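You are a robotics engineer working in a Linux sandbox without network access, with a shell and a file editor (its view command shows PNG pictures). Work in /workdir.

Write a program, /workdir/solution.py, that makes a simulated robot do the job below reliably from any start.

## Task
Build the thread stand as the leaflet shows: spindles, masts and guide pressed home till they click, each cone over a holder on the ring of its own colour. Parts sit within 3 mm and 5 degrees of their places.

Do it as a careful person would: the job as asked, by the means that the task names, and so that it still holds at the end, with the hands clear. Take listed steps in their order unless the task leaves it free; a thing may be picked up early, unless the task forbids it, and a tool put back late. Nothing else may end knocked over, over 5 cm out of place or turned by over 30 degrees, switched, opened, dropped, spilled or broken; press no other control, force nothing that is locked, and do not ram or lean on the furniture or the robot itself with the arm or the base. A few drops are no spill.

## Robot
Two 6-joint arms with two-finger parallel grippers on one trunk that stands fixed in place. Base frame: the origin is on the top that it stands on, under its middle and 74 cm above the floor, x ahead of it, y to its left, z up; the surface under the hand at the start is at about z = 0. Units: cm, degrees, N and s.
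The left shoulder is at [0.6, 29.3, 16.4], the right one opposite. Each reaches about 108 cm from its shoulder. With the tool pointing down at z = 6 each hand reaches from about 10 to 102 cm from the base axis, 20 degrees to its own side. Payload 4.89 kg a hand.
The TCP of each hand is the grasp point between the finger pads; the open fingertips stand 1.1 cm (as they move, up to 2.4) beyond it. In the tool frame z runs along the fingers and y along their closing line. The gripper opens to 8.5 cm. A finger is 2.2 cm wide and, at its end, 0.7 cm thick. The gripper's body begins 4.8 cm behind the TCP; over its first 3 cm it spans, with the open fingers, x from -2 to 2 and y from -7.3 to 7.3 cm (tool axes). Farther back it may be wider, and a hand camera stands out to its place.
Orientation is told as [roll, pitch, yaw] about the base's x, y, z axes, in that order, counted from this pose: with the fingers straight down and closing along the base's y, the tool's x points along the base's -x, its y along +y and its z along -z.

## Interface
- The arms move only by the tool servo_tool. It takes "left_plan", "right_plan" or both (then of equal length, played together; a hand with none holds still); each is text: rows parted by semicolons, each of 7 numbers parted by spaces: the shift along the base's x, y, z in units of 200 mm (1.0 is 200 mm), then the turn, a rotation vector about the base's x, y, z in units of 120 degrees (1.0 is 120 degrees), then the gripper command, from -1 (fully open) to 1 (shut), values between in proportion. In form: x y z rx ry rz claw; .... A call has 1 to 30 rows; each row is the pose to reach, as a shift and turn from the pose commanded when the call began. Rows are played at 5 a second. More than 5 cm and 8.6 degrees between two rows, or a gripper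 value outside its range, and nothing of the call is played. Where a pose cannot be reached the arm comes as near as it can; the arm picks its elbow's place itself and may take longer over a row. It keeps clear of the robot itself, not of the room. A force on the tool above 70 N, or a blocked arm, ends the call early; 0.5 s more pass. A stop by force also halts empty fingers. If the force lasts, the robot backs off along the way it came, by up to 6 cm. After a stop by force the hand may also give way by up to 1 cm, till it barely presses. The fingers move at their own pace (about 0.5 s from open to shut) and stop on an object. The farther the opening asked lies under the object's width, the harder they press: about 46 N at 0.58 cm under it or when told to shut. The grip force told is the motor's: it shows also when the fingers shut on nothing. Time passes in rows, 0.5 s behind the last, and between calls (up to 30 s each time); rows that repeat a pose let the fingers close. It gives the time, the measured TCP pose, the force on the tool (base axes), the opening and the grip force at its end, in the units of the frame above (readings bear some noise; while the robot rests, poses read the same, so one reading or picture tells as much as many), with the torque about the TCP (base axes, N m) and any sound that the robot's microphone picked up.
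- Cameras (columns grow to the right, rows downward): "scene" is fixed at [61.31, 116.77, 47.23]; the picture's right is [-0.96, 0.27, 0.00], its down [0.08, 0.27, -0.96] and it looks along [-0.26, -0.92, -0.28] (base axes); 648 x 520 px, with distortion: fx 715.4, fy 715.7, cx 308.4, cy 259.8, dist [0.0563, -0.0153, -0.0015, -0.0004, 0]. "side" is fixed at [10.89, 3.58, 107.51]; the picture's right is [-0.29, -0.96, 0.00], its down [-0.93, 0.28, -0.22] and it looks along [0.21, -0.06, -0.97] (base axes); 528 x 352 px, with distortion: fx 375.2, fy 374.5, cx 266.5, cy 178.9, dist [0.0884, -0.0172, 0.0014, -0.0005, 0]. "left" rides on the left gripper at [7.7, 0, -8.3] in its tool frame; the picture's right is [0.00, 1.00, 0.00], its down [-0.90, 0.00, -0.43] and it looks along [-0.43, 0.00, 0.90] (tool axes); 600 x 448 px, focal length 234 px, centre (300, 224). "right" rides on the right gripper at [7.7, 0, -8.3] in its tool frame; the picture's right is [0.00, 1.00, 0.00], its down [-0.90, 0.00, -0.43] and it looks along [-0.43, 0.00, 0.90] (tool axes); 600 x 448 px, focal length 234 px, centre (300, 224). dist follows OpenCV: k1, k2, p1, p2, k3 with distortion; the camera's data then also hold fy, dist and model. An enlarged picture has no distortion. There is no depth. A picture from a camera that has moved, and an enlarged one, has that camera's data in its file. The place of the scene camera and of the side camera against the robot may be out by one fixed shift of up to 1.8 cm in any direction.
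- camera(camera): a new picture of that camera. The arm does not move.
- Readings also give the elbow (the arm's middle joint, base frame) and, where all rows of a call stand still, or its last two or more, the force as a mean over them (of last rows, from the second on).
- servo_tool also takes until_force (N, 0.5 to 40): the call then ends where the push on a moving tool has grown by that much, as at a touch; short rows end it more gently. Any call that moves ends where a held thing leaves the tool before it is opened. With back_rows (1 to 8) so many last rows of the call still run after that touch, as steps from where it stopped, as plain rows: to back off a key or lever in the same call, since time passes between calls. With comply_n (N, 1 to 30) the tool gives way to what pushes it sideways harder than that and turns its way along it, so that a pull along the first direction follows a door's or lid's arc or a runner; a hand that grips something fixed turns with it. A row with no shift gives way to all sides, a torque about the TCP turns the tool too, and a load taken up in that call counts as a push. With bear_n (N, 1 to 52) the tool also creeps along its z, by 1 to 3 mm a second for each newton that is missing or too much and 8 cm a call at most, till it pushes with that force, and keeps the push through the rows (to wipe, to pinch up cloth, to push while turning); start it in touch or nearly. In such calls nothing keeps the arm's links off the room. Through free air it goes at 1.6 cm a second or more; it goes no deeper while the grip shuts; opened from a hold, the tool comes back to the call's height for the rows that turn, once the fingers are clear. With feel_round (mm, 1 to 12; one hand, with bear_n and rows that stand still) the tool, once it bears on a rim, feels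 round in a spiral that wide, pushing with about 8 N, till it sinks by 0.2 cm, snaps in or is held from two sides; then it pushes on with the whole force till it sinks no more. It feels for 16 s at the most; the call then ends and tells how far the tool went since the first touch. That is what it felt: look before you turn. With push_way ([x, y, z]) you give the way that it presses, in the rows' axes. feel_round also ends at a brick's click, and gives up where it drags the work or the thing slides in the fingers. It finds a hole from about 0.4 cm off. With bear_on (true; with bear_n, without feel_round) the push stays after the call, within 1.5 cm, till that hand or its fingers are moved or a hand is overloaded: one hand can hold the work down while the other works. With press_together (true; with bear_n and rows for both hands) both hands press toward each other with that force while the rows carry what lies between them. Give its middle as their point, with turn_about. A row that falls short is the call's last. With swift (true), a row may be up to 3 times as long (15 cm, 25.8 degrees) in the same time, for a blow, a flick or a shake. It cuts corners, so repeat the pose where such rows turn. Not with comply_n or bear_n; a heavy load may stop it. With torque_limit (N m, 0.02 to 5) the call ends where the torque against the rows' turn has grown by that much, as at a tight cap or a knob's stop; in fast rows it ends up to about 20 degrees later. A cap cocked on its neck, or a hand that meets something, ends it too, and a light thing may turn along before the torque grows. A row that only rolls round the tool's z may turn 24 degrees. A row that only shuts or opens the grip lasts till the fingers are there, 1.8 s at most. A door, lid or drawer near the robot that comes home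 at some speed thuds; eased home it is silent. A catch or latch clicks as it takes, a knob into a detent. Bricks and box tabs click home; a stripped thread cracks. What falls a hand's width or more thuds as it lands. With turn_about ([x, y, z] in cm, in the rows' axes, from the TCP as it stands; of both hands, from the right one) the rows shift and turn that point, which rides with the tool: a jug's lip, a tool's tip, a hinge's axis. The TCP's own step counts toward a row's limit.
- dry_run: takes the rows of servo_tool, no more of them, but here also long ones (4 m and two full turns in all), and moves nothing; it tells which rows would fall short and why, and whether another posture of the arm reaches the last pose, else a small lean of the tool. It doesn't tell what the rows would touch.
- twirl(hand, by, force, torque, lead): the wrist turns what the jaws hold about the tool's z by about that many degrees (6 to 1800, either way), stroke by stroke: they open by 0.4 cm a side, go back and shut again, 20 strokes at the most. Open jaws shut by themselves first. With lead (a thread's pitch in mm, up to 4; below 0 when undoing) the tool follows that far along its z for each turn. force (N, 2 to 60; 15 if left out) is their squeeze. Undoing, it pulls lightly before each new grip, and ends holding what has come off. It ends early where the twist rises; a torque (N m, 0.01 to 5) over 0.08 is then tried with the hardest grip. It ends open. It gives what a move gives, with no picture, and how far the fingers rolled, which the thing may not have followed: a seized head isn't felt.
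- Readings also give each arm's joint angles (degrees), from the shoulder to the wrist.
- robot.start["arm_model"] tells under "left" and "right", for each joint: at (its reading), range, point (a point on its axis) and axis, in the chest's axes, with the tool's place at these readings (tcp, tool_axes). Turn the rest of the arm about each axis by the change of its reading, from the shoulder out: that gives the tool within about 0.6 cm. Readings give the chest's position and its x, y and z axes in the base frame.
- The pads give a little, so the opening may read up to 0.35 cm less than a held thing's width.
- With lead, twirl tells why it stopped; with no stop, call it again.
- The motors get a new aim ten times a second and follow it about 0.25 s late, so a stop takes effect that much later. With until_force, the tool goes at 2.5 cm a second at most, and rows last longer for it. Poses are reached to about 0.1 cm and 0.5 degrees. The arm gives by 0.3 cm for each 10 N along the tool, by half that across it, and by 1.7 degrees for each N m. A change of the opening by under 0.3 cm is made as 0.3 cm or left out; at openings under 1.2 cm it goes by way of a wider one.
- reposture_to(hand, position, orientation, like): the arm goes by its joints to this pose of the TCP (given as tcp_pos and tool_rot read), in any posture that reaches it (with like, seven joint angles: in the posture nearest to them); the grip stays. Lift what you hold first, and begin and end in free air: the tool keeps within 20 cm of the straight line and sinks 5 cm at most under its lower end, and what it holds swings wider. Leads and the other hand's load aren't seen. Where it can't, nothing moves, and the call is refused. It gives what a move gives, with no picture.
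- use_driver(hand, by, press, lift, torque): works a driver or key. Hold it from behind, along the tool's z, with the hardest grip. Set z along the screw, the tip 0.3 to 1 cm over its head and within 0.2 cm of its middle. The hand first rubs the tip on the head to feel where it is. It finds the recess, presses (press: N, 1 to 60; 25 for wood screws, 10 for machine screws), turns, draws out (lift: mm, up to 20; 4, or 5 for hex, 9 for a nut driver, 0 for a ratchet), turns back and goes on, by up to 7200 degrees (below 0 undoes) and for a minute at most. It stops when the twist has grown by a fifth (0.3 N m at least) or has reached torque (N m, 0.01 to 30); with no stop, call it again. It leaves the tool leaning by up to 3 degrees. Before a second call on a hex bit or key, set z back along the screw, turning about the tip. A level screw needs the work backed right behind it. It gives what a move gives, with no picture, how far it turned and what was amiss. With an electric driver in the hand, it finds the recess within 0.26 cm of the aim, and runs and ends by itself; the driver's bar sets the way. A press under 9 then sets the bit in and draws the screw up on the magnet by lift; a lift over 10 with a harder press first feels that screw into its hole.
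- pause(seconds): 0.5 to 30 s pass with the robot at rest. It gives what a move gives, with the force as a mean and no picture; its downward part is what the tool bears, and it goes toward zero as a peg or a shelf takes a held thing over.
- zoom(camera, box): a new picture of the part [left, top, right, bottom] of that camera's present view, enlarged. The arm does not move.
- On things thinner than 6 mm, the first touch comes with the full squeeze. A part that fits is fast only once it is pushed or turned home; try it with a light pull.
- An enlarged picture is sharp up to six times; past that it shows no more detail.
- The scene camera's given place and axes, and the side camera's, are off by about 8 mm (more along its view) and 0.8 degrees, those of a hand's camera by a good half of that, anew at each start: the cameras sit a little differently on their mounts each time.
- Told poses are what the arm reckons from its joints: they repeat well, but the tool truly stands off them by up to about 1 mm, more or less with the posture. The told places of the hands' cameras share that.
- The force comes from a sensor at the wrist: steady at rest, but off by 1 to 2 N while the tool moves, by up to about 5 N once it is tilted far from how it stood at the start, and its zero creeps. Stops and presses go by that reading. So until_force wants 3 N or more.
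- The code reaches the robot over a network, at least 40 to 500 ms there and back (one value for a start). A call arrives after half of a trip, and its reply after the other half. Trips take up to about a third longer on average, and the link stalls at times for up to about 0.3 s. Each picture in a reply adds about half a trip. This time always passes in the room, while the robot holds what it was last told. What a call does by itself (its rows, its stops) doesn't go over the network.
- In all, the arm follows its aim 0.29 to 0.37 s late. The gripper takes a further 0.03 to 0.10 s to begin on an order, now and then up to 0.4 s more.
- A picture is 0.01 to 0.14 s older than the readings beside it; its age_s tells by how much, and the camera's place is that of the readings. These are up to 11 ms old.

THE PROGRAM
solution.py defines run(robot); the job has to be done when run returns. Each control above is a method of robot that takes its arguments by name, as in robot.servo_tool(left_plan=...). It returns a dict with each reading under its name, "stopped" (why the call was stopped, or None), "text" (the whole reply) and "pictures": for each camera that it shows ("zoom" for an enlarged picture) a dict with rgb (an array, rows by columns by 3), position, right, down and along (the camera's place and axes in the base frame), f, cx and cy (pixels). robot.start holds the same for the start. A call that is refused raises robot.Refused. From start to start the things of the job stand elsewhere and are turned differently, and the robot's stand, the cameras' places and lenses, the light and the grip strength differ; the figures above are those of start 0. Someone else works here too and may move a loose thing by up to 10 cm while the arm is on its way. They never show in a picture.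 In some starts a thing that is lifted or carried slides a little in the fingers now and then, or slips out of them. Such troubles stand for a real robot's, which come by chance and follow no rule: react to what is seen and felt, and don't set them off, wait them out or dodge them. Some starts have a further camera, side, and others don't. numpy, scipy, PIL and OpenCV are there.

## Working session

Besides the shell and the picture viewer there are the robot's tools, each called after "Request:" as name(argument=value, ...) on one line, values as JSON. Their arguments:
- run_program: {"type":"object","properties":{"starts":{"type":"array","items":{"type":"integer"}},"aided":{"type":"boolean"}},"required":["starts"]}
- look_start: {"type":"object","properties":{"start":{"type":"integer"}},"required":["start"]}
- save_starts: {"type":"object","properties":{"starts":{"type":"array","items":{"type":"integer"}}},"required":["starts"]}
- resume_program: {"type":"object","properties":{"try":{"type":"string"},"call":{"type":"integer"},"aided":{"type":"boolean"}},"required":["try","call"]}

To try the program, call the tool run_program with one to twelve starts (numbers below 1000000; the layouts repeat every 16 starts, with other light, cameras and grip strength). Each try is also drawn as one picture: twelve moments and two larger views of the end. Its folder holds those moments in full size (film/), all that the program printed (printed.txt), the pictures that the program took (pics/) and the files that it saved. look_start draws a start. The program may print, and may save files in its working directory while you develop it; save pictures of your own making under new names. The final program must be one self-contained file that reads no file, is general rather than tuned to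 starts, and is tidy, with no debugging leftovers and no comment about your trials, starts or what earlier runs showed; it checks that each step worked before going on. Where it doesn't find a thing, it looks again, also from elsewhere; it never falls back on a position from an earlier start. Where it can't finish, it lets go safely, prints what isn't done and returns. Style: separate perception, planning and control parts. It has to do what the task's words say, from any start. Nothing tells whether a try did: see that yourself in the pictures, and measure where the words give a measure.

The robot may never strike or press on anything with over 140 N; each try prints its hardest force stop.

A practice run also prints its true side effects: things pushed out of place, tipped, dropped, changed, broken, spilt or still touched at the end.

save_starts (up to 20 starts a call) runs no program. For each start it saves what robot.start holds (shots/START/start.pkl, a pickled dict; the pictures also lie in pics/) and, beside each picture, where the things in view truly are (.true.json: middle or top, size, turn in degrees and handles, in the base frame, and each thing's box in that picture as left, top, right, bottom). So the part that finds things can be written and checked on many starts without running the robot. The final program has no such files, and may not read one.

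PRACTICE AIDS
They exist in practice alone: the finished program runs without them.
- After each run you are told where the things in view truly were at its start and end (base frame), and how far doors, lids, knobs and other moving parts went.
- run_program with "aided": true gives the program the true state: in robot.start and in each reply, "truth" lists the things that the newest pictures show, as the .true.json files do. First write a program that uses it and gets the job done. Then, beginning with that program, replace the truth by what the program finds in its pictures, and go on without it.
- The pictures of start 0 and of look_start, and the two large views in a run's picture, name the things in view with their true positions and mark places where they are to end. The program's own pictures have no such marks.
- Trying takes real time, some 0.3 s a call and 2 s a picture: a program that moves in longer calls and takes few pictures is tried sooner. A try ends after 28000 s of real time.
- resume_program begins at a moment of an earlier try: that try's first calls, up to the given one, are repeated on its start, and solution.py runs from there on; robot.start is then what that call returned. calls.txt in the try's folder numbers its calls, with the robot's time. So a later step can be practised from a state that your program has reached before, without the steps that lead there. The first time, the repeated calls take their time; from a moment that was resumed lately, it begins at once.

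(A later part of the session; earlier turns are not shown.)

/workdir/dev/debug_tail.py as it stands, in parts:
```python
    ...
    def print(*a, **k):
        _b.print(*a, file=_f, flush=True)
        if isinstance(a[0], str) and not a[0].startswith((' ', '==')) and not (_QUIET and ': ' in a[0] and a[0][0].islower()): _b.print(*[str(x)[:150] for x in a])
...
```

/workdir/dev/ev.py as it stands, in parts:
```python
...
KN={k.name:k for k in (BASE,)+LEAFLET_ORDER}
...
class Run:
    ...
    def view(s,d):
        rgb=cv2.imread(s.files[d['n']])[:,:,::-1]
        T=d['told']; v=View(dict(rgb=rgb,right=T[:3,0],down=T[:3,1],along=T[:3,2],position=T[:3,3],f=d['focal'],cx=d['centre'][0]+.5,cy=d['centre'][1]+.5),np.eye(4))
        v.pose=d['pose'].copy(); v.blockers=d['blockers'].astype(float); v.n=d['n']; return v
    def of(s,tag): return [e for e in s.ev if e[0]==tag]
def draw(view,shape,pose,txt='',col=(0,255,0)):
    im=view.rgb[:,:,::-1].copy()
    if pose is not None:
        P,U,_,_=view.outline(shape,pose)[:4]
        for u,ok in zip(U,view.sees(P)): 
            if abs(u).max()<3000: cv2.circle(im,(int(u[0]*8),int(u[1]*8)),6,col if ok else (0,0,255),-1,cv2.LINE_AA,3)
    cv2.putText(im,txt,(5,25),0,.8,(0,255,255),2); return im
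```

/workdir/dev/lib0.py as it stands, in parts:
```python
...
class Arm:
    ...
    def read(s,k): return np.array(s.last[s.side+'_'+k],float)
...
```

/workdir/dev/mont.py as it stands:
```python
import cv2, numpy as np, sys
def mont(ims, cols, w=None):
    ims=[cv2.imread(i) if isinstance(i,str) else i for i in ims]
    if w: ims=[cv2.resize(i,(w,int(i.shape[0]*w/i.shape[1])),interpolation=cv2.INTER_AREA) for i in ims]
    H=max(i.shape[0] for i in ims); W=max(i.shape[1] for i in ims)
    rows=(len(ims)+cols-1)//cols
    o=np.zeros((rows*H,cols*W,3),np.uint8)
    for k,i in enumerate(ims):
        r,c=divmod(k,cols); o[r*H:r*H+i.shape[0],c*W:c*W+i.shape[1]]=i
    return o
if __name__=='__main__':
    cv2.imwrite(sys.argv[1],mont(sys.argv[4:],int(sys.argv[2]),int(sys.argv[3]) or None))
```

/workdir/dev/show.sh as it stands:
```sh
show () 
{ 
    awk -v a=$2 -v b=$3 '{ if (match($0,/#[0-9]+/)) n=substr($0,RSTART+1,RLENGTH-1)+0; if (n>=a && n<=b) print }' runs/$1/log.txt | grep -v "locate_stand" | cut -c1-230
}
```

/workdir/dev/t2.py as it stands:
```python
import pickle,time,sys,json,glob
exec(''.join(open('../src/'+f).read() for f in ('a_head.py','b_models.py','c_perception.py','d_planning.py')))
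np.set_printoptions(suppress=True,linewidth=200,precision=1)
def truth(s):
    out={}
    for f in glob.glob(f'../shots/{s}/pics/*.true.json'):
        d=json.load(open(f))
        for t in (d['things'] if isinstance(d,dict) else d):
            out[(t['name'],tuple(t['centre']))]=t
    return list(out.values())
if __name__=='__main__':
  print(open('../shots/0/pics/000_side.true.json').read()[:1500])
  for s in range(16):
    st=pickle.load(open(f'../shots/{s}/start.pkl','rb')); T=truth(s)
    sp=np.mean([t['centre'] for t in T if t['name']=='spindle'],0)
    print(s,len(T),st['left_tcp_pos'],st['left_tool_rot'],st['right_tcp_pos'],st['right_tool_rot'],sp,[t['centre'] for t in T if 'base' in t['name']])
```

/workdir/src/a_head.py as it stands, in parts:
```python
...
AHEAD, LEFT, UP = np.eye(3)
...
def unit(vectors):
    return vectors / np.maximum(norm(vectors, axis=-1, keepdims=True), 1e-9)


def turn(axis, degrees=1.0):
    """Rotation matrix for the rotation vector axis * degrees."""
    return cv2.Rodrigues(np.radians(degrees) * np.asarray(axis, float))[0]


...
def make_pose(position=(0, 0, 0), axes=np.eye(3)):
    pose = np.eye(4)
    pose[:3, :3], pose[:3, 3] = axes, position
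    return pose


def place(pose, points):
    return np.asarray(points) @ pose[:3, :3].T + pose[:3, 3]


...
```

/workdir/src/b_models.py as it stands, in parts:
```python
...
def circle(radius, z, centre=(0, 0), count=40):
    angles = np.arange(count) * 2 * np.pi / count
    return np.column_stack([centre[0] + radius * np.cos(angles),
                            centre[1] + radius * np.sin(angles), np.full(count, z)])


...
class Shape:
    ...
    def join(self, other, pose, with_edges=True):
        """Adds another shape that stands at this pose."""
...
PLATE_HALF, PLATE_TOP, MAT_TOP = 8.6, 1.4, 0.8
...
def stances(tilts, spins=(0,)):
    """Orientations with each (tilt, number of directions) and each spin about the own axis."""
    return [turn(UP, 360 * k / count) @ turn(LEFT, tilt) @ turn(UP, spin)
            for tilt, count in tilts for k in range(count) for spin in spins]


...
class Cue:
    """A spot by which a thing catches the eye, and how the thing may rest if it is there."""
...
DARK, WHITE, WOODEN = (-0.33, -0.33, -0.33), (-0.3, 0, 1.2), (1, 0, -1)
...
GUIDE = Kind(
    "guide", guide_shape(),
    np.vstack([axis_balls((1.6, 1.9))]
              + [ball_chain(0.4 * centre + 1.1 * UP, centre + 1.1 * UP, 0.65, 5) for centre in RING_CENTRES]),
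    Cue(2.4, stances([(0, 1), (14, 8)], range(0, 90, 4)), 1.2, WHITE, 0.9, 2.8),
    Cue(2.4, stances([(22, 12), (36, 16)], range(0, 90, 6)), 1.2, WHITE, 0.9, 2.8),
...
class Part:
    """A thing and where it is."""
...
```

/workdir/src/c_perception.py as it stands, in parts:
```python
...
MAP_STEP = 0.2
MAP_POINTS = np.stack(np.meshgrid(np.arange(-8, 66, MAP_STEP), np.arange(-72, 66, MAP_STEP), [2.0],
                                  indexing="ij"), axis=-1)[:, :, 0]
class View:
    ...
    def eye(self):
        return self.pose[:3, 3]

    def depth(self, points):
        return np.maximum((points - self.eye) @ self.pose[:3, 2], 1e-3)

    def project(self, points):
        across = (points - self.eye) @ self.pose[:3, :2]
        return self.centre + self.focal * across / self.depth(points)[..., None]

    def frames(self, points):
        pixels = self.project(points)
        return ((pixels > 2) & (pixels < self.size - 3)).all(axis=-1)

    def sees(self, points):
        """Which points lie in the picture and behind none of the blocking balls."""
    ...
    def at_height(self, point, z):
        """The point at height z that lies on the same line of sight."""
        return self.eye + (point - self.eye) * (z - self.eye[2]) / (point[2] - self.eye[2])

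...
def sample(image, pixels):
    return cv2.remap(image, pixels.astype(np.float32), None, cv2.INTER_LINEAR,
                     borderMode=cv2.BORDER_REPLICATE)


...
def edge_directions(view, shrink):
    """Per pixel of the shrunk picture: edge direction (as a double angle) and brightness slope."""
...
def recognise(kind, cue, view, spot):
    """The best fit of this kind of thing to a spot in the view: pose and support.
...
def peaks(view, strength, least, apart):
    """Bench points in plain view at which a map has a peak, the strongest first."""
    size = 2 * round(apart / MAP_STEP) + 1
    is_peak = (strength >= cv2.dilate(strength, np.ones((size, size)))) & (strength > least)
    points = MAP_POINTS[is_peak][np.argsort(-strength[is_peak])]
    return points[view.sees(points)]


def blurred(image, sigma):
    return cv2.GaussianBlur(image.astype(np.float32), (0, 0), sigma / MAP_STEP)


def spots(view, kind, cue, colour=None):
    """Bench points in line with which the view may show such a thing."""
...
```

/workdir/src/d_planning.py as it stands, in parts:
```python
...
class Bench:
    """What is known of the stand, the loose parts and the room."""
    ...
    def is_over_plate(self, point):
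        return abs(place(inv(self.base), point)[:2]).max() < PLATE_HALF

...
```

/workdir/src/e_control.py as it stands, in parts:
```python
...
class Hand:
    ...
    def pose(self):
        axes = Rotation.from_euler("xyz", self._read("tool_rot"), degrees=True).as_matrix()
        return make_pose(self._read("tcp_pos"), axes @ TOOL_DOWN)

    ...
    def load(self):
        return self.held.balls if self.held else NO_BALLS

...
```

```bash
cd /workdir/dev; cat > r3.py <<'E'
from ev import *
def dirs(rgb):
    image = 16 * np.sqrt(rgb + np.float32(4))
    du, dv = (cv2.Sobel(image, -1, k, 1 - k, scale=1 / 8) for k in (1, 0))
    return du, dv
def bars(rgb, length, width, mode):
    du, dv = dirs(rgb)
    energy = cv2.GaussianBlur((du * du + dv * dv).sum(axis=2), (0, 0), 1.2) + P['e0']
    offs = MAP_STEP * (np.moveaxis(np.indices((121, 121)), 0, -1)[..., ::-1] - 60); best = -1
    for a in np.radians(range(0, 180, 6)):
        c, s = np.float32(np.cos(a)), np.float32(np.sin(a))
        agree = np.clip((((dv * c - du * s) ** 2).sum(axis=2) - ((du * c + dv * s) ** 2).sum(axis=2)) / energy, -.1, P['hi'])
        t, w = offs @ (c, s) / length, offs @ (-s, c)
        def mean(mask): return cv2.filter2D(agree, -1, np.float32(mask / mask.sum()))
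        flank = abs(abs(w) - width / 2) < P['tol']
        ins = np.minimum(mean(flank & (w > 0) & (abs(t) < .47)), mean(flank & (w < 0) & (abs(t) < .47))) if mode else mean(flank & (abs(t) < .47))
        out = np.maximum(mean(flank & (abs(t - .72) < .17)), mean(flank & (abs(t + .72) < .17)))
        best = np.maximum(best, ins - P['out'] * out)
    return best
W = {'spindle': .8, 'thick mast': 1.8, 'thin mast': 1.35}
data = []
for st in (2, 4, 5, 6, 7, 11, 12, 14, 0, 9):
    r = Run(11, st); b = r.of('bench')[0]
    loose = np.vstack([Part(KN[k], p).balls for k, p, c in b[2]])
    rods = [t for t in b[5] if t['name'] in W]
    for e in r.of('wide')[:10]:
        if e[1] is None: continue
        v = r.view(e[2]); v.blockers = np.vstack([v.blockers, loose]); data.append((v, rods))
def evaluate():
    ranks = {}; t0 = time.time()
    for v, rods in data:
        cache = {}
        for t in rods:
            K = KN[t['name']]; c = np.array(t['centre']); lying = t['tilt'] > 45
            if not v.sees(c + np.array([(0,0,0),(3,0,0),(-3,0,0),(0,3,0),(0,-3,0)])).all() or not lying: continue
            key = (K.name, lying)
            if key not in cache:
                sc = v.focal * MAP_STEP / v.eye[2]
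                rgb = sample(cv2.GaussianBlur(v.rgb, (0, 0), sc * .35), np.clip(v.project(MAP_POINTS), -9, 9999))
                ins = v.frames(MAP_POINTS); i, j = np.nonzero(ins); m = np.zeros(ins.shape, np.float32); sl = np.s_[i.min():i.max(), j.min():j.max()]
                m[sl] = bars(rgb[sl], K.length, W[K.name], P['mode'])
                cache[key] = peaks(v, m, 0.03, 2.0)[:40]
            sp = cache[key]; n = 0; rk = 99
            for p in sp:
                if norm(v.at_height(p, c[2]) - c) < 1.8: rk = n; break
                n += all(norm(v.at_height(p, o['centre'][2]) - o['centre']) > 3.5 for o in rods)
            ranks.setdefault(key, []).append(rk)
    print(P, ' | '.join('%s %d %.2f %.2f %.2f' % (k[0][:5], len(v), *((np.array(v) < n).mean() for n in (1, 3, 6))) for k, v in sorted(ranks.items())), '%.0f' % (time.time() - t0), flush=True)
base = dict(e0=12, hi=.5, tol=.2, out=1., mode=1)
for ch in eval(sys.argv[1]): P = {**base, **ch}; evaluate()
E
python3 r3.py "[{},{'mode':0},{'e0':4},{'hi':1}]" > o1.txt & python3 r3.py "[{'out':.7},{'tol':.3},{'e0':30},{'hi':.3}]";  wait; cat o1.txt
```

```text
{'e0': 12, 'hi': 0.5, 'tol': 0.2, 'out': 0.7, 'mode': 1} spind 77 0.22 0.53 0.66 | thick 23 0.43 0.74 0.78 | thin  16 0.31 0.56 0.69 47
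{'e0': 12, 'hi': 0.5, 'tol': 0.3, 'out': 1.0, 'mode': 1} spind 77 0.19 0.39 0.60 | thick 23 0.43 0.70 0.74 | thin  16 0.19 0.56 0.62 40
{'e0': 30, 'hi': 0.5, 'tol': 0.2, 'out': 1.0, 'mode': 1} spind 77 0.29 0.66 0.74 | thick 23 0.61 0.83 0.87 | thin  16 0.56 0.69 0.75 32
{'e0': 12, 'hi': 0.3, 'tol': 0.2, 'out': 1.0, 'mode': 1} spind 77 0.10 0.35 0.57 | thick 23 0.39 0.57 0.70 | thin  16 0.12 0.31 0.44 33
{'e0': 12, 'hi': 0.5, 'tol': 0.2, 'out': 1.0, 'mode': 1} spind 77 0.19 0.44 0.69 | thick 23 0.39 0.65 0.70 | thin  16 0.38 0.62 0.75 47
{'e0': 12, 'hi': 0.5, 'tol': 0.2, 'out': 1.0, 'mode': 0} spind 77 0.22 0.52 0.68 | thick 23 0.35 0.65 0.74 | thin  16 0.44 0.62 0.75 31
{'e0': 4, 'hi': 0.5, 'tol': 0.2, 'out': 1.0, 'mode': 1} spind 77 0.08 0.27 0.52 | thick 23 0.26 0.61 0.65 | thin  16 0.19 0.50 0.56 33
{'e0': 12, 'hi': 1, 'tol': 0.2, 'out': 1.0, 'mode': 1} spind 77 0.32 0.60 0.74 | thick 23 0.65 0.83 0.96 | thin  16 0.56 0.75 0.81 32
```

```bash
cd /workdir/dev; python3 - <<'E'
s=open('r3.py').read()
s=s.replace("def bars(rgb, length, width, mode):","def bars(rgb, length, width, mode, inside):")
s=s.replace("    offs =","    sat = cv2.cvtColor(np.float32(rgb), cv2.COLOR_RGB2HSV)[..., 1].copy(); sat[~inside] = 1\n    offs =")
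s=s.replace("        t, w =","        agree *= inside\n        t, w =")
s=s.replace("best = np.maximum(best, ins - P['out'] * out)","core = (abs(w) < width / 2) & (abs(t) < .47)\n        best = np.maximum(best, (ins - P['out'] * out) - P['sat'] * (cv2.filter2D(np.maximum(sat, .25), -1, np.float32(core / core.sum())) - .25))")
s=s.replace("e0=12, hi=.5, tol=.2, out=1., mode=1","e0=100, hi=1, tol=.2, out=.8, mode=0, sat=0")
open('r3.py','w').write(s)
E
python3 r3.py "[{},{'mode':1},{'sat':1},{'sat':2}]" > o1.txt & python3 r3.py "[{'e0':300},{'e0':30,'sat':1},{'e0':30,'sat':2},{'hi':2,'sat':1}]";  wait; cat o1.txt
```

```text
Traceback (most recent call last):
  File "/workdir/dev/r3.py", line 53, in <module>
    for ch in eval(sys.argv[1]): P = {**base, **ch}; evaluate()
                                                     ~~~~~~~~^^
  File "/workdir/dev/r3.py", line 44, in evaluate
    m[sl] = bars(rgb[sl], K.length, W[K.name], P['mode'])
            ~~~~^^^^^^^^^^^^^^^^^^^^^^^^^^^^^^^^^^^^^^^^^
TypeError: bars() missing 1 required positional argument: 'inside'
Traceback (most recent call last):
  File "/workdir/dev/r3.py", line 53, in <module>
    for ch in eval(sys.argv[1]): P = {**base, **ch}; evaluate()
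                                                     ~~~~~~~~^^
  File "/workdir/dev/r3.py", line 44, in evaluate
    m[sl] = bars(rgb[sl], K.length, W[K.name], P['mode'])
            ~~~~^^^^^^^^^^^^^^^^^^^^^^^^^^^^^^^^^^^^^^^^^
TypeError: bars() missing 1 required positional argument: 'inside'
```

```bash
cd /workdir/dev; sed -i "s/W\[K.name\], P\['mode'\])/W[K.name], P['mode'], ins[sl])/" r3.py
python3 r3.py "[{},{'mode':1},{'sat':1},{'sat':2}]" > o1.txt & python3 r3.py "[{'e0':300},{'e0':30,'sat':1},{'e0':30,'sat':2},{'hi':2,'sat':1}]";  wait; cat o1.txt
```

```text
{'e0': 300, 'hi': 1, 'tol': 0.2, 'out': 0.8, 'mode': 0, 'sat': 0} spind 77 0.16 0.45 0.64 | thick 23 0.65 0.87 0.87 | thin  16 0.62 0.75 0.81 33
{'e0': 30, 'hi': 1, 'tol': 0.2, 'out': 0.8, 'mode': 0, 'sat': 1} spind 77 0.43 0.74 0.79 | thick 23 0.87 0.96 0.96 | thin  16 0.94 0.94 0.94 35
{'e0': 30, 'hi': 1, 'tol': 0.2, 'out': 0.8, 'mode': 0, 'sat': 2} spind 77 0.40 0.71 0.78 | thick 23 0.87 0.96 0.96 | thin  16 0.94 0.94 0.94 36
{'e0': 100, 'hi': 2, 'tol': 0.2, 'out': 0.8, 'mode': 0, 'sat': 1} spind 77 0.27 0.68 0.78 | thick 23 0.74 0.87 0.96 | thin  16 0.81 0.88 0.94 37
{'e0': 100, 'hi': 1, 'tol': 0.2, 'out': 0.8, 'mode': 0, 'sat': 0} spind 77 0.25 0.52 0.69 | thick 23 0.74 0.96 0.96 | thin  16 0.75 0.81 0.81 33
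{'e0': 100, 'hi': 1, 'tol': 0.2, 'out': 0.8, 'mode': 1, 'sat': 0} spind 77 0.31 0.60 0.81 | thick 23 0.78 0.91 0.91 | thin  16 0.62 0.81 0.81 42
{'e0': 100, 'hi': 1, 'tol': 0.2, 'out': 0.8, 'mode': 0, 'sat': 1} spind 77 0.35 0.66 0.79 | thick 23 0.78 0.96 0.96 | thin  16 0.94 0.94 0.94 35
{'e0': 100, 'hi': 1, 'tol': 0.2, 'out': 0.8, 'mode': 0, 'sat': 2} spind 77 0.34 0.65 0.77 | thick 23 0.78 0.91 0.96 | thin  16 1.00 1.00 1.00 36
```

```bash
cd /workdir/dev; python3 - <<'E'
s=open('r3.py').read()
a=s.index('def dirs'); b=s.index("W = {")
s=s[:a]+'''def rod_likeness(view, length, width):
    shrink = min(1.0, P['px'] * view.eye[2] / (view.focal * width))
    directions = edge_directions(view, shrink)
    colour = cv2.resize(cv2.cvtColor(view.rgb, cv2.COLOR_RGB2HSV)[..., 1] / np.float32(255), directions.shape[1::-1], interpolation=cv2.INTER_AREA)
    colour = np.maximum(colour - .25, 0)
    grid = np.indices(colour.shape, np.float32)[::-1].transpose(1, 2, 0)
    rays = np.dstack([((grid + .5) / shrink - .5 - view.centre) / view.focal, np.ones(grid.shape[:2])]) @ view.pose[:3, :3].T
    points = view.eye + rays * (1.5 - view.eye[2]) / np.minimum(rays[..., 2:], -0.2)
    half = np.float32(shrink * view.focal * width / 2 / view.depth(points))[..., None]
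    best = -1; pixels = view.project(points)
    for axis in circle(1, 0, count=60)[:30]:
        along = np.float32(shrink * length * (view.project(points + axis) - pixels))
        u, v = cv2.split(unit(along)); across = np.dstack([v, -u]) * half
        agree = np.clip(directions[..., 0] * (v * v - u * u) - 2 * directions[..., 1] * u * v, -.1, P['hi'])
        a, b = sample(agree, grid + across), sample(agree, grid - across)
        flanked = np.minimum(a, b) * P['mode'] + (1 - P['mode']) * (a + b) / 2
        ins = np.mean([sample(flanked - P['sat'] * colour, grid + t * along) for t in np.linspace(-.45, .45, 10)], axis=0)
        out = np.max([np.mean([sample(flanked, grid + s * t * along) for t in (.6, .7, .8)], axis=0) for s in (-1, 1)], axis=0)
        best = np.maximum(best, ins - P['out'] * np.maximum(out, 0))
    return sample(best, np.clip((view.project(MAP_POINTS) + .5) * shrink - .5, -9, 9999))
'''+s[b:]
a=s.index('                sc = v.focal'); b=s.index("                cache[key] = peaks")
s=s[:a]+"                m = rod_likeness(v, K.length, W[K.name])\n"+s[b:]
s=s.replace("e0=100, hi=1, tol=.2, out=.8, mode=0, sat=0","px=7, hi=.6, out=.9, mode=.5, sat=.5")
open('r4.py','w').write(s)
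E
python3 r4.py "[{},{'mode':1},{'sat':1.5},{'px':5}]" > o1.txt & python3 r4.py "[{'hi':1.2},{'out':.6},{'mode':0},{'px':9}]";  wait; cat o1.txt
```

```text
{'px': 7, 'hi': 1.2, 'out': 0.9, 'mode': 0.5, 'sat': 0.5} spind 77 0.65 0.81 0.94 | thick 23 0.70 0.87 0.91 | thin  16 0.69 0.75 0.75 53
{'px': 7, 'hi': 0.6, 'out': 0.6, 'mode': 0.5, 'sat': 0.5} spind 77 0.69 0.82 0.90 | thick 23 0.70 0.87 0.91 | thin  16 0.62 0.69 0.81 53
{'px': 7, 'hi': 0.6, 'out': 0.9, 'mode': 0, 'sat': 0.5} spind 77 0.69 0.83 0.87 | thick 23 0.61 0.70 0.83 | thin  16 0.56 0.56 0.56 55
{'px': 9, 'hi': 0.6, 'out': 0.9, 'mode': 0.5, 'sat': 0.5} spind 77 0.73 0.87 0.92 | thick 23 0.74 0.91 0.91 | thin  16 0.69 0.69 0.69 83
{'px': 7, 'hi': 0.6, 'out': 0.9, 'mode': 0.5, 'sat': 0.5} spind 77 0.69 0.83 0.90 | thick 23 0.61 0.74 0.91 | thin  16 0.62 0.69 0.81 57
{'px': 7, 'hi': 0.6, 'out': 0.9, 'mode': 1, 'sat': 0.5} spind 77 0.62 0.81 0.87 | thick 23 0.61 0.87 0.91 | thin  16 0.69 0.75 0.88 51
{'px': 7, 'hi': 0.6, 'out': 0.9, 'mode': 0.5, 'sat': 1.5} spind 77 0.73 0.86 0.94 | thick 23 0.65 0.83 0.87 | thin  16 0.75 0.88 0.88 47
{'px': 5, 'hi': 0.6, 'out': 0.9, 'mode': 0.5, 'sat': 0.5} spind 77 0.56 0.71 0.82 | thick 23 0.43 0.61 0.70 | thin  16 0.50 0.62 0.62 37
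```

```bash
cd /workdir/dev; cat > r5.py <<'E'
from ev import *
rng=np.random.default_rng(0)
CUES={('spindle',1):Cue(4.1, stances([(90, 90), (80, 72), (100, 72)]), 1.2),
('thick mast',1):Cue(6.2, stances([(88, 120), (78, 72), (98, 72)]), 1.6),
('thin mast',1):Cue(5.9, stances([(89, 120), (79, 72), (99, 72)]), 1.6),
('thick mast',0):Cue(11.2, stances([(0,1),(7,8),(14,16)],range(0,90,18)), 1.2),
('thin mast',0):Cue(10.1, stances([(0,1),(7,8),(14,16)],range(0,90,18)), 1.2)}
out=[];ims=[]
for st in (2, 4, 5, 6, 7, 11, 12, 14, 0, 9)[int(sys.argv[1])::2]:
    r = Run(11, st); b = r.of('bench')[0]; B=Bench(); B.base=b[1]
    for e in r.of('shot')[::2]:
        t=e[1]; key=(t['name'],int(t['tilt']>45))
        if key not in CUES: continue
        K=KN[key[0]]; cue=CUES[key]; v=r.view(e[2]); c=np.array(t['centre'])
        spot=c+(cue.height-K.length/2)*UP+rng.normal(0,.4,3)*(1,1,0)
        if B.is_over_plate(c): cue=replace(cue,floor=PLATE_TOP)
        pose,s=recognise(K,cue,v,spot)
        p=Part(K,pose) if pose is not None else None
        err=p.middle-c if p else np.full(3,9.); dt=p.tilt-t['tilt'] if p else 99
        out.append((key,s,norm(err[:2]),err[2],dt,norm(c-v.eye)))
        if s<.6: ims.append(cv2.resize(draw(v,K.shape,pose,'%d %.2f dz %.1f dt %.0f'%(st,s,err[2],dt)),(450,336)))
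pickle.dump((out,ims),open('r5_%s.pkl'%sys.argv[1],'wb'))
E
cat > r5s.py <<'E'
from ev import *
a=[pickle.load(open('r5_%d.pkl'%k,'rb')) for k in (0,1)]; out=a[0][0]+a[1][0]; ims=a[0][1]+a[1][1]
for key in sorted({o[0] for o in out}):
    x=np.array([o[1:] for o in out if o[0]==key]); g=x[x[:,0]>.6]
    print(key,len(x),'rec %.2f'%(len(g)/len(x)),'sup',np.percentile(x[:,0],[10,50,90]),'xy',np.percentile(g[:,1],[50,90,100]),'z',np.percentile(abs(g[:,2]),[50,90,100]),'tilt',np.percentile(abs(g[:,3]),[50,90,100]))
cv2.imwrite('a.png',mont(ims[::max(1,len(ims)//12)][:12],4))
E
time (python3 r5.py 0 & python3 r5.py 1; wait); python3 r5s.py
```

```text
('spindle', 1) 96 rec 0.55 sup [0.44 0.62 0.8 ] xy [0.13 0.32 1.06] z [0.18 0.49 1.37] tilt [0.97 3.64 9.83]
('thick mast', 0) 11 rec 0.82 sup [0.36 0.74 0.87] xy [0.07 0.37 0.69] z [0.06 0.15 0.23] tilt [1.09 2.71 6.7 ]
('thick mast', 1) 32 rec 0.94 sup [0.66 0.74 0.84] xy [0.13 0.21 0.56] z [0.11 0.29 1.02] tilt [0.94 2.48 9.08]
('thin mast', 0) 17 rec 0.82 sup [0.09 0.8  0.88] xy [0.19 0.43 0.45] z [0.14 0.2  0.23] tilt [0.73 2.13 3.46]
('thin mast', 1) 25 rec 0.68 sup [0.41 0.67 0.81] xy [0.12 0.31 0.35] z [0.08 0.4  0.78] tilt [0.63 2.68 5.93]
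real	1m27.654s
user	2m45.059s
sys	0m0.610s
```

View /workdir/dev/a.png

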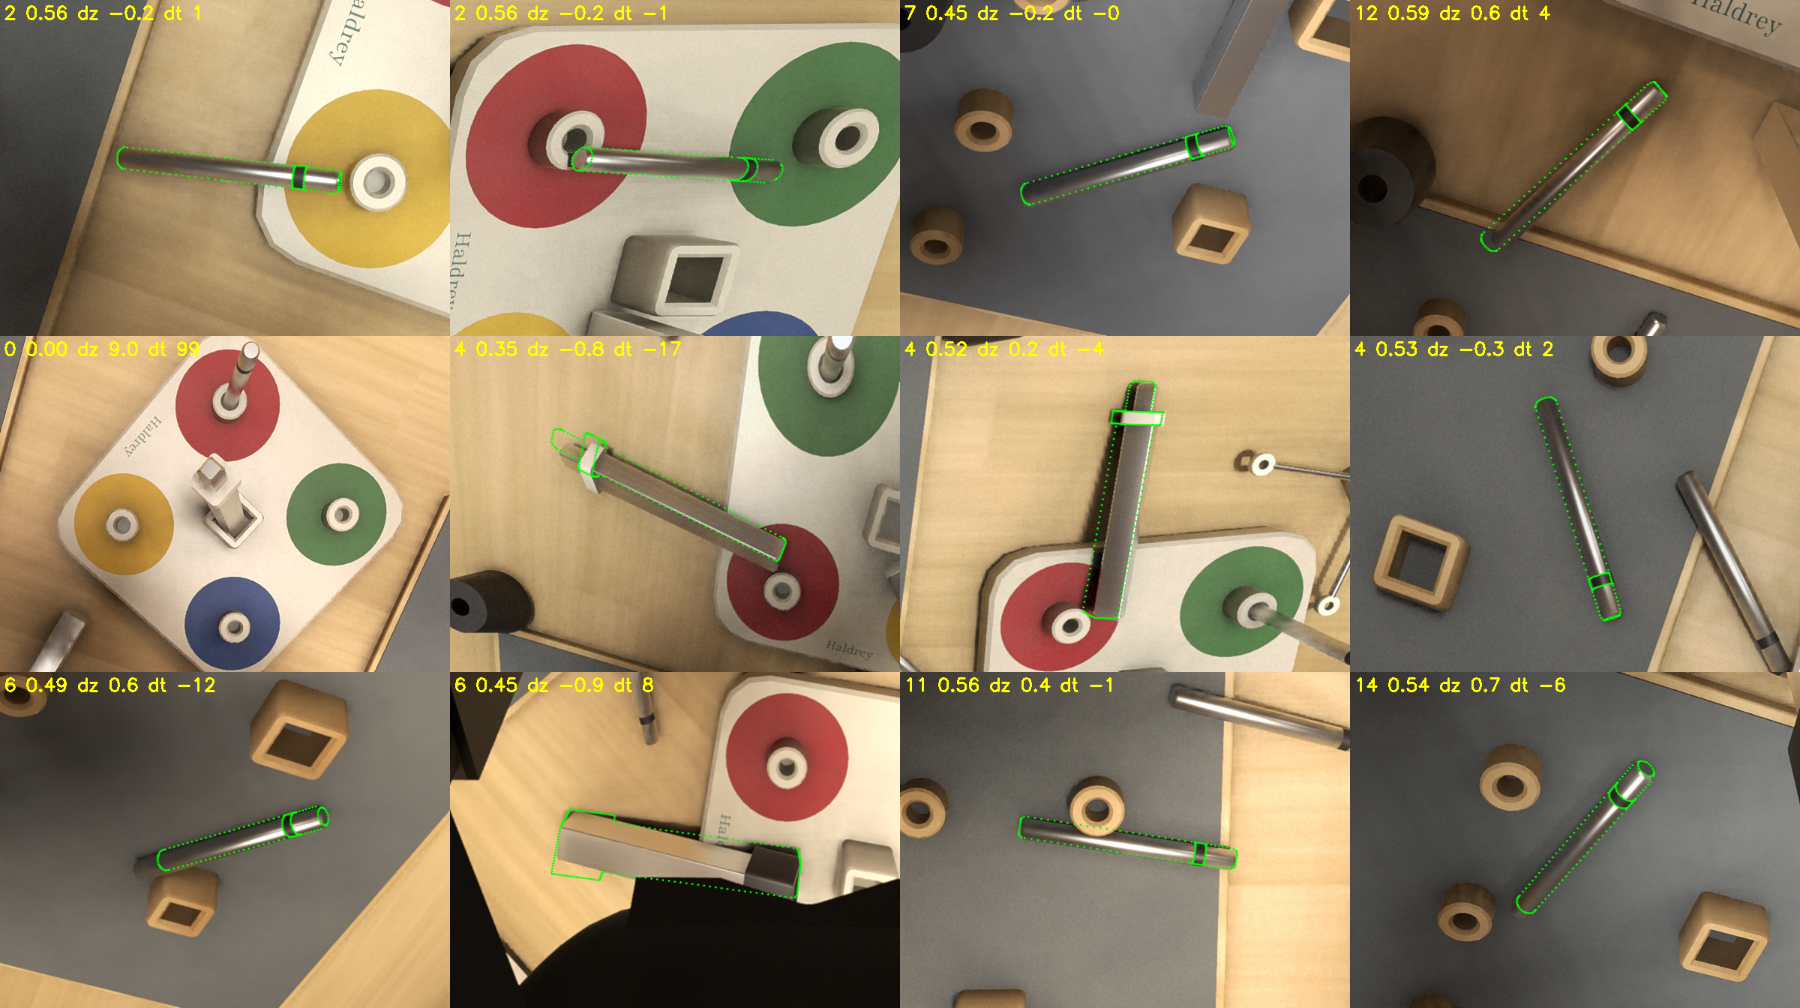

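```bash
cd /workdir; source dev/show.sh; show 010_start8 520 560 | grep -v "recognise.*sup 0.[0-3]" | cut -c1-190| head -16; grep "recognise guide" runs/011_start0/log.txt | head -12; grep -h "recognise guide" runs/011_start2/log.txt | head -12
```

```text
  #520 DROP guide from [30.53 -0.57 27.62] base [30.4  -0.58] -> [('thread guide', [30.4, -0.6, 23.5], 0)]
    #521 left {}  [30.53, -0.57, 27.62] F [-0.2, -0.7, 0.3] op 0.0 {'stops so far': '1, the hardest at 104 N'}
guide: it has slipped from the fingers
    #522 left {}  [35.05, 33.36, 35.0] F [0.3, -0.2, -0.3] op 0.0 {'stops so far': '1, the hardest at 104 N'}
    #523 left {}  [34.89, 33.45, 34.98] F [-0.2, 0.0, -0.2] op 0.0 {'stops so far': '1, the hardest at 104 N'}
    #524 right {}  [34.81, 1.02, 20.22] F [4.6, -4.3, 5.8] op 8.52 {'stops so far': '1, the hardest at 104 N'}
    #525 right {}  [34.81, 1.04, 20.19] F [6.8, -2.9, 11.0] op 8.52 {'stops so far': '1, the hardest at 104 N'}
    #541 right {}  [34.55, 0.88, 26.51] F [0.0, 0.2, 0.0] op 8.52 {'stops so far': '1, the hardest at 104 N'}
    #542 right {}  [34.85, 1.02, 26.96] F [-0.4, -0.4, 0.3] op 8.52 {'stops so far': '1, the hardest at 104 N'}
    #543 right {}  [31.66, -6.89, 26.88] F [0.7, -0.5, 0.1] op 8.52 {'stops so far': '1, the hardest at 104 N'}
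    #544 right {}  [31.63, -6.97, 19.93] F [0.3, -0.8, 0.8] op 8.52 {'stops so far': '1, the hardest at 104 N'}
  #554 recognise guide/1 at [-3.05 22.89  1.7 ] sup 0.53 [ 3.25 15.42  4.39] tilt 34.3 ERR [-27.95  13.52 -19.11] true tilt 0 dyaw -11.4
    #559 right {}  [31.63, -6.98, 26.88] F [0.3, -0.9, -0.4] op 8.52 {'stops so far': '1, the hardest at 104 N'}
    #560 right {}  [45.8, -1.07, 26.94] F [-1.9, 0.4, 0.6] op 8.52 {'stops so far': '1, the hardest at 104 N'}
  #50 recognise guide/0 at [52.75  1.02  2.9 ] sup 0.12 
  #51 recognise guide/0 at [ 57.04 -10.87   2.9 ] sup 0.31 
  #52 recognise guide/0 at [ 52.36 -12.63   2.9 ] sup 0.25 
  #59 recognise guide/0 at [ 8.5  22.75  2.9 ] sup 0.48 [ 8.12 22.9   1.59] tilt 0.1 ERR [ 0.02 -0.1  -0.01] true tilt 0 dyaw -0.2
  #60 recognise guide/0 at [52.95 14.17  2.9 ] sup 0.25 
  #61 recognise guide/0 at [22.73  6.18  2.9 ] sup 0.21 
  #65 recognise guide/0 at [ 47.38 -27.8    2.9 ] sup 0.05 
  #66 recognise guide/0 at [ 3.86 16.69  2.9 ] sup 0.17 
  #67 recognise guide/0 at [26.31  8.69  2.9 ] sup 0.24 
  #71 recognise guide/0 at [13.03 27.01  2.9 ] sup 0.17 
  #72 recognise guide/0 at [-0.43 36.76  2.9 ] sup 0.05 
  #73 recognise guide/0 at [ 4.25 27.59  2.9 ] sup 0.16 
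  #49 recognise guide/0 at [63.49 27.54  2.9 ] sup 0.23 
  #50 recognise guide/0 at [52.18 10.97  2.9 ] sup 0.17 
  #51 recognise guide/0 at [26.44 -8.53  2.9 ] sup 0.18 
  #61 recognise guide/0 at [19.02  7.74  2.9 ] sup 0.25 
  #62 recognise guide/0 at [52.17 -8.25  2.9 ] sup 0.23 
  #63 recognise guide/0 at [24.48  8.13  2.9 ] sup 0.20 
  #68 recognise guide/0 at [ 7.19 24.3   2.9 ] sup 0.25 
  #69 recognise guide/0 at [ 5.04 17.28  2.9 ] sup 0.12 
  #70 recognise guide/0 at [ 35.09 -22.52   2.9 ] sup 0.15 
  #74 recognise guide/0 at [58.11 33.06  2.9 ] sup 0.07 
  #75 recognise guide/0 at [  9.32 -16.9    2.9 ] sup 0.13 
  #76 recognise guide/0 at [63.58 34.24  2.9 ] sup 0.11 
```

```bash
cd /workdir/dev; cat > q1.py <<'E'
from ev import *
ims=[]
for st,ns in ((0,(59,)),(2,(68,))):
    r=Run(11,st)
    for e in r.of('rec'):
        if e[3]['n'] in ns: ims.append(draw(r.view(e[3]),GUIDE.shape,e[5][0],'%d'%st))
for e in r.of('spots'):
    if e[1]=='guide' and e[4]['pose'][1,3]>0 and len(ims)<8: ims.append(draw(r.view(e[4]),GUIDE.shape,make_pose((8.3,24.3,0),turn(UP,-170)),'%d'%e[4]['n']))
cv2.imwrite('a.png',mont([cv2.resize(i,(450,336)) for i in ims],4))
E
python3 q1.py
```

```text
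(no output)
```

View /workdir/dev/a.png

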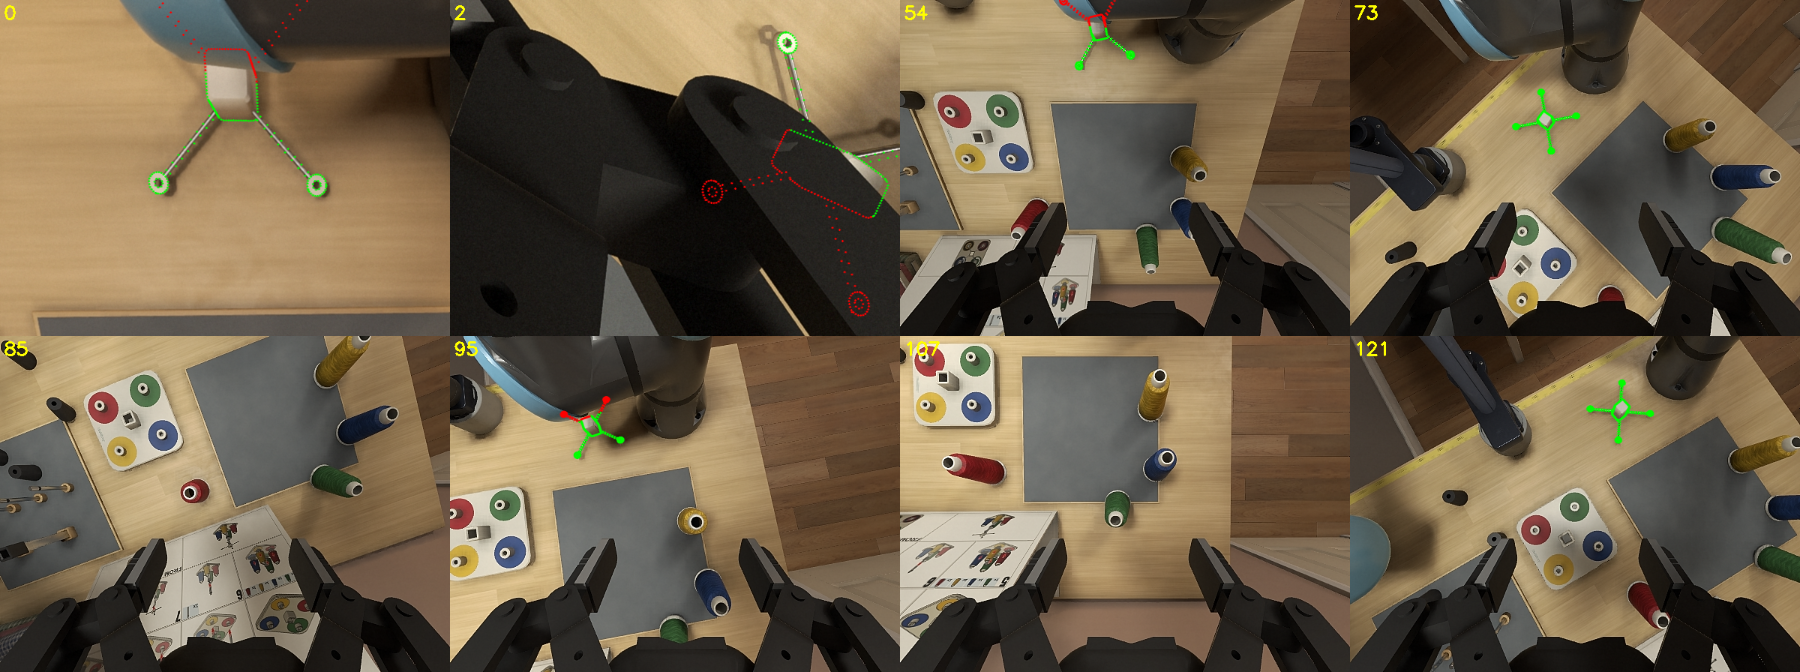

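```bash
cd /workdir/dev; python3 - <<'E'
s=open('r4.py').read()
s=s[:s.index("W = {")]+'''
P=dict(px=9, hi=1.5, out=.8, mode=1, sat=0)
R=[]
for n,st in [(11,s) for s in (2, 4, 5, 6, 7, 11, 12, 14, 0, 9)]+[(10,s) for s in (0,1,3,8,10,13,15)]:
    r=Run(n,st); B=Bench(); B.base=r.of('cal')[-1][3][1]; row=[]
    T=r.of('spots')[0][6]
    vs=[(e[4],e[6]) for e in r.of('spots') if e[1]=='guide' and e[4]['n']<130]+[(e[2],e[3]) for e in r.of('wide')[10:] if e[1] is None]
    for d,T in vs:
        g=[t for t in T if t['name']=='thread guide']; v=r.view(d)
        if not g or not v.sees(g[0]['centre']+circle(5,0,count=4)).all(): continue
        c=np.array(g[0]['centre'])
        def rank(sp):
            sp=[v.at_height(p,c[2]) for p in sp]; sp=[p for p in sp if p[0]<50 and abs(place(inv(B.base),p)[:2]).max()>10]
            return next((i for i,p in enumerate(sp) if norm(p-c)<1.8),99)
        rgb = sample(v.rgb, np.clip(v.project(MAP_POINTS), -9, 9999)); tone=np.log(rgb + np.float32(12)) @ np.float32(WHITE)
        ey=np.clip(blurred(tone,.35)-blurred(tone,1.2),-1,.12)
        def ring(rad,a): return [np.roll(ey,s,axis=(0,1)) for s in np.round(circle(rad/MAP_STEP,0,count=4)@turn(UP,a))[:,:2].astype(int)]
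        con=np.max([np.sort(ring(6.8,a),axis=0)[:3].mean(axis=0) for a in range(0,90,5)],axis=0)
        row.append((rank(spots(v,GUIDE,GUIDE.standing)),rank(peaks(v,rod_likeness(v,13.6,.35),0.02,2)),rank(peaks(v,con,0.01,2))))
    print(n,st,row); R+=row
R=np.array(R); print([(R<k).mean(0) for k in (1,3,6)])
'''
open('r6.py','w').write(s)
E
time python3 r6.py
```

```text
11 2 [(0, 10, 0), (0, 24, 11), (1, 8, 9), (0, 16, 0)]
11 4 [(0, 5, 158), (0, 21, 38), (2, 99, 85), (0, 28, 56), (0, 16, 0)]
11 5 [(0, 4, 57), (0, 5, 196), (1, 4, 50), (0, 8, 1)]
11 6 [(0, 6, 0), (0, 3, 0), (0, 99, 6), (0, 99, 66), (0, 99, 0), (0, 7, 0)]
11 7 [(0, 5, 14), (0, 5, 87), (0, 10, 18), (1, 1, 12), (0, 20, 13)]
11 11 [(0, 4, 0), (0, 4, 0), (0, 3, 4), (0, 15, 16), (0, 12, 0)]
11 12 [(1, 2, 46), (99, 99, 99), (1, 4, 0), (1, 8, 233), (0, 6, 50), (0, 8, 16)]
11 14 [(0, 8, 6), (99, 99, 99), (99, 99, 99), (99, 99, 99), (99, 99, 99), (99, 99, 99), (99, 99, 99)]
11 0 [(0, 2, 0), (0, 14, 46), (0, 11, 103), (0, 15, 7)]
11 9 [(1, 4, 10), (1, 5, 16), (1, 2, 24)]
10 0 [(0, 4, 0), (0, 19, 12), (0, 10, 187)]
10 1 []
10 3 [(0, 4, 14)]
10 8 [(0, 10, 0)]
10 10 [(1, 4, 107)]
10 13 [(0, 9, 33)]
10 15 [(0, 11, 0)]
[array([0.68, 0.  , 0.26]), array([0.88, 0.07, 0.28]), array([0.88, 0.35, 0.3 ])]
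real	3m24.075s
user	3m54.380s
sys	0m14.611s
```

```bash
cd /workdir; grep -h -B3 -A3 "robot's body" runs/010_start0/log.txt runs/010_start8/log.txt | cut -c1-210 | head -30; cat dev/t3.py
```

```text
    #304 right {'until_force': 6}  [18.81, -41.66, 3.61] F [0.4, -1.1, -0.5] op 5.23 
  #305 confirm cone holder sup [0.81 0.72] moved [-0.   -0.   -0.01 -0.1   0.01 -0.09] [ 18.81 -41.62   2.26] tilt 16.2 ERR [ 0.01 -0.02  0.06] true tilt 16 cpu 0.0
  #306 grip right op 3.16 posture [-26.14  27.97   3.64  46.09 -17.9   17.27] in hand [-1.47  0.03  1.14] [ 0.91  0.   -0.42]
    #307 right {}  [18.83, -41.67, 3.95] F [0.3, -0.8, -1.1] op 3.16 {'right hand out of reach, approached as far as the arm can': "row 1 (row 1: the arm would meet the robot's body; short by 0.9 cm and 0.0 deg
    #308 right {}  [18.82, -41.67, 4.12] F [0.1, -1.3, -0.9] op 3.16 {'right hand out of reach, approached as far as the arm can': "row 1 (row 1: the arm would meet the robot's body; short by 2.1 cm and 0.0 deg
cone holder on the yellow ring: the right arm fell short of a pose
  #313 locate_stand base sup [0.76 0.79] moved [ 0.05 -0.04  0.05 -0.05 -0.01  0.  ] [26.51 -4.57  1.85] tilt 0.0 ERR [ 0.01 -0.07  0.05] true tilt 0 dyaw -0.3 cpu 0.2
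  #314 measure_held cone holder sup [0.78 0.6 ] moved [ 0.03 -0.05  0.02 -0.1  -0.47 -0.34] [ 29.06 -10.79  14.41] tilt 0.1 ERR [ 0.06 -0.09  0.01] true tilt 0 cpu 0.1
--
    #258 right {'until_force': 6}  [18.64, -41.93, 3.55] F [-1.4, 1.2, 0.8] op 5.2 
  #259 confirm cone holder sup [0.54 0.55] moved [-0.01 -0.06  0.02 -0.41  0.07 -1.66] [ 18.54 -41.96   2.2 ] tilt 14.2 ERR [ 0.04 -0.06 -0.  ] true tilt 14 cpu 0.3
  #260 grip right op 3.16 posture [-26.21  28.36   3.57  48.24 -18.77  16.92] in hand [-1.48 -0.04  1.12] [ 0.91  0.02 -0.42]
    #261 right {}  [18.62, -41.95, 3.69] F [-1.6, 1.2, 0.5] op 3.16 {'right hand out of reach, approached as far as the arm can': "row 1 (row 1: the arm would meet the robot's body; short by 1.1 cm and 0.0 degr
    #262 right {}  [18.62, -41.95, 3.68] F [-1.5, 1.0, 0.4] op 3.16 {'right hand out of reach, approached as far as the arm can': "row 1 (row 1: the arm would meet the robot's body; short by 2.4 cm and 0.0 degr
cone holder on the blue ring: the right arm fell short of a pose
    #265 right {}  [34.94, -19.4, 16.61] F [-1.1, -0.5, -0.2] op 4.52 {'heard': 'thud'}
  #267 DROP cone holder from [ 34.94 -19.41  16.62] base [30.42 -0.55] -> [('cone holder', [29.5, -24.8, 2.4], 97)]
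from t2 import *
KIND={'spindle':SPINDLE,'cone holder':HOLDER,'thread cone':CONE,'thick mast':THICK_MAST,'thin mast':THIN_MAST,'thread guide':GUIDE}
def bench_of(s,rng):
    T=truth(s); b=Bench()
    for t in T:
        if 'base' in t['name']: b.base=make_pose(np.array(t['centre'])*(1,1,0),turn(UP,t['yaw'])); continue
        if t['name'] not in KIND: continue
        k=KIND[t['name']]; a=rng.uniform(0,6.28); R=turn((np.cos(a),np.sin(a),0) if k is not HOLDER else (0,-1,0),t['tilt'])@turn(UP,t['yaw'])
        b.loose.append(Part(k,make_pose(t['centre']-R@k.middle,R)))
    b.lay_out_seats([None]*4); b.locate_rack(); return b
ARMS=[Arm(1),Arm(-1)]
def plan(b,part,seat):
    park={a:next(p for p in watch_poses(a,b.base) if Space(a,b.balls(),NO_BALLS,b.rack).clearance(p,8.5)>0) for a in ARMS}
    opts=[]
    for a,o in (ARMS,ARMS[::-1]):
        sp=Space(a,b.balls(part),o.balls(park[o],8.5),b.rack); opts.append((*best_grasp(sp,park[a],part,b.seated(seat),[]),a,sp))
    c,t,a,sp=min(opts,key=lambda o:o[0])
    if t is None: return c,t,a,None
    ih=inv(t)@part.pose; K=part.kind
    r=any(sp.route(shifted(t,LIFT*UP),over_seat(K,x),K.width,place_balls(ih,K.balls)) for _,x in seatings(sp,b.seated(seat),ih))
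    return c,t,a,r
if __name__=='__main__':
  for s in map(int,sys.argv[1:]) if sys.argv[1:] else range(16):
    rng=np.random.default_rng(s); b=bench_of(s,rng); t0=time.time()
    for seat in b.seats:
        part=next(p for p in b.loose if seat.takes(p)); c,t,a,r=plan(b,part,seat)
        if not r or c>35: print(s,'FAIL' if not r else '',part.kind.name,part.middle,'side',a.side,'cost %.0f'%c,t is not None and a.posture(t))
        b.loose.remove(part); seat.filled=True
    print(s,'time %.0f'%(time.time()-t0),end='; ')
```

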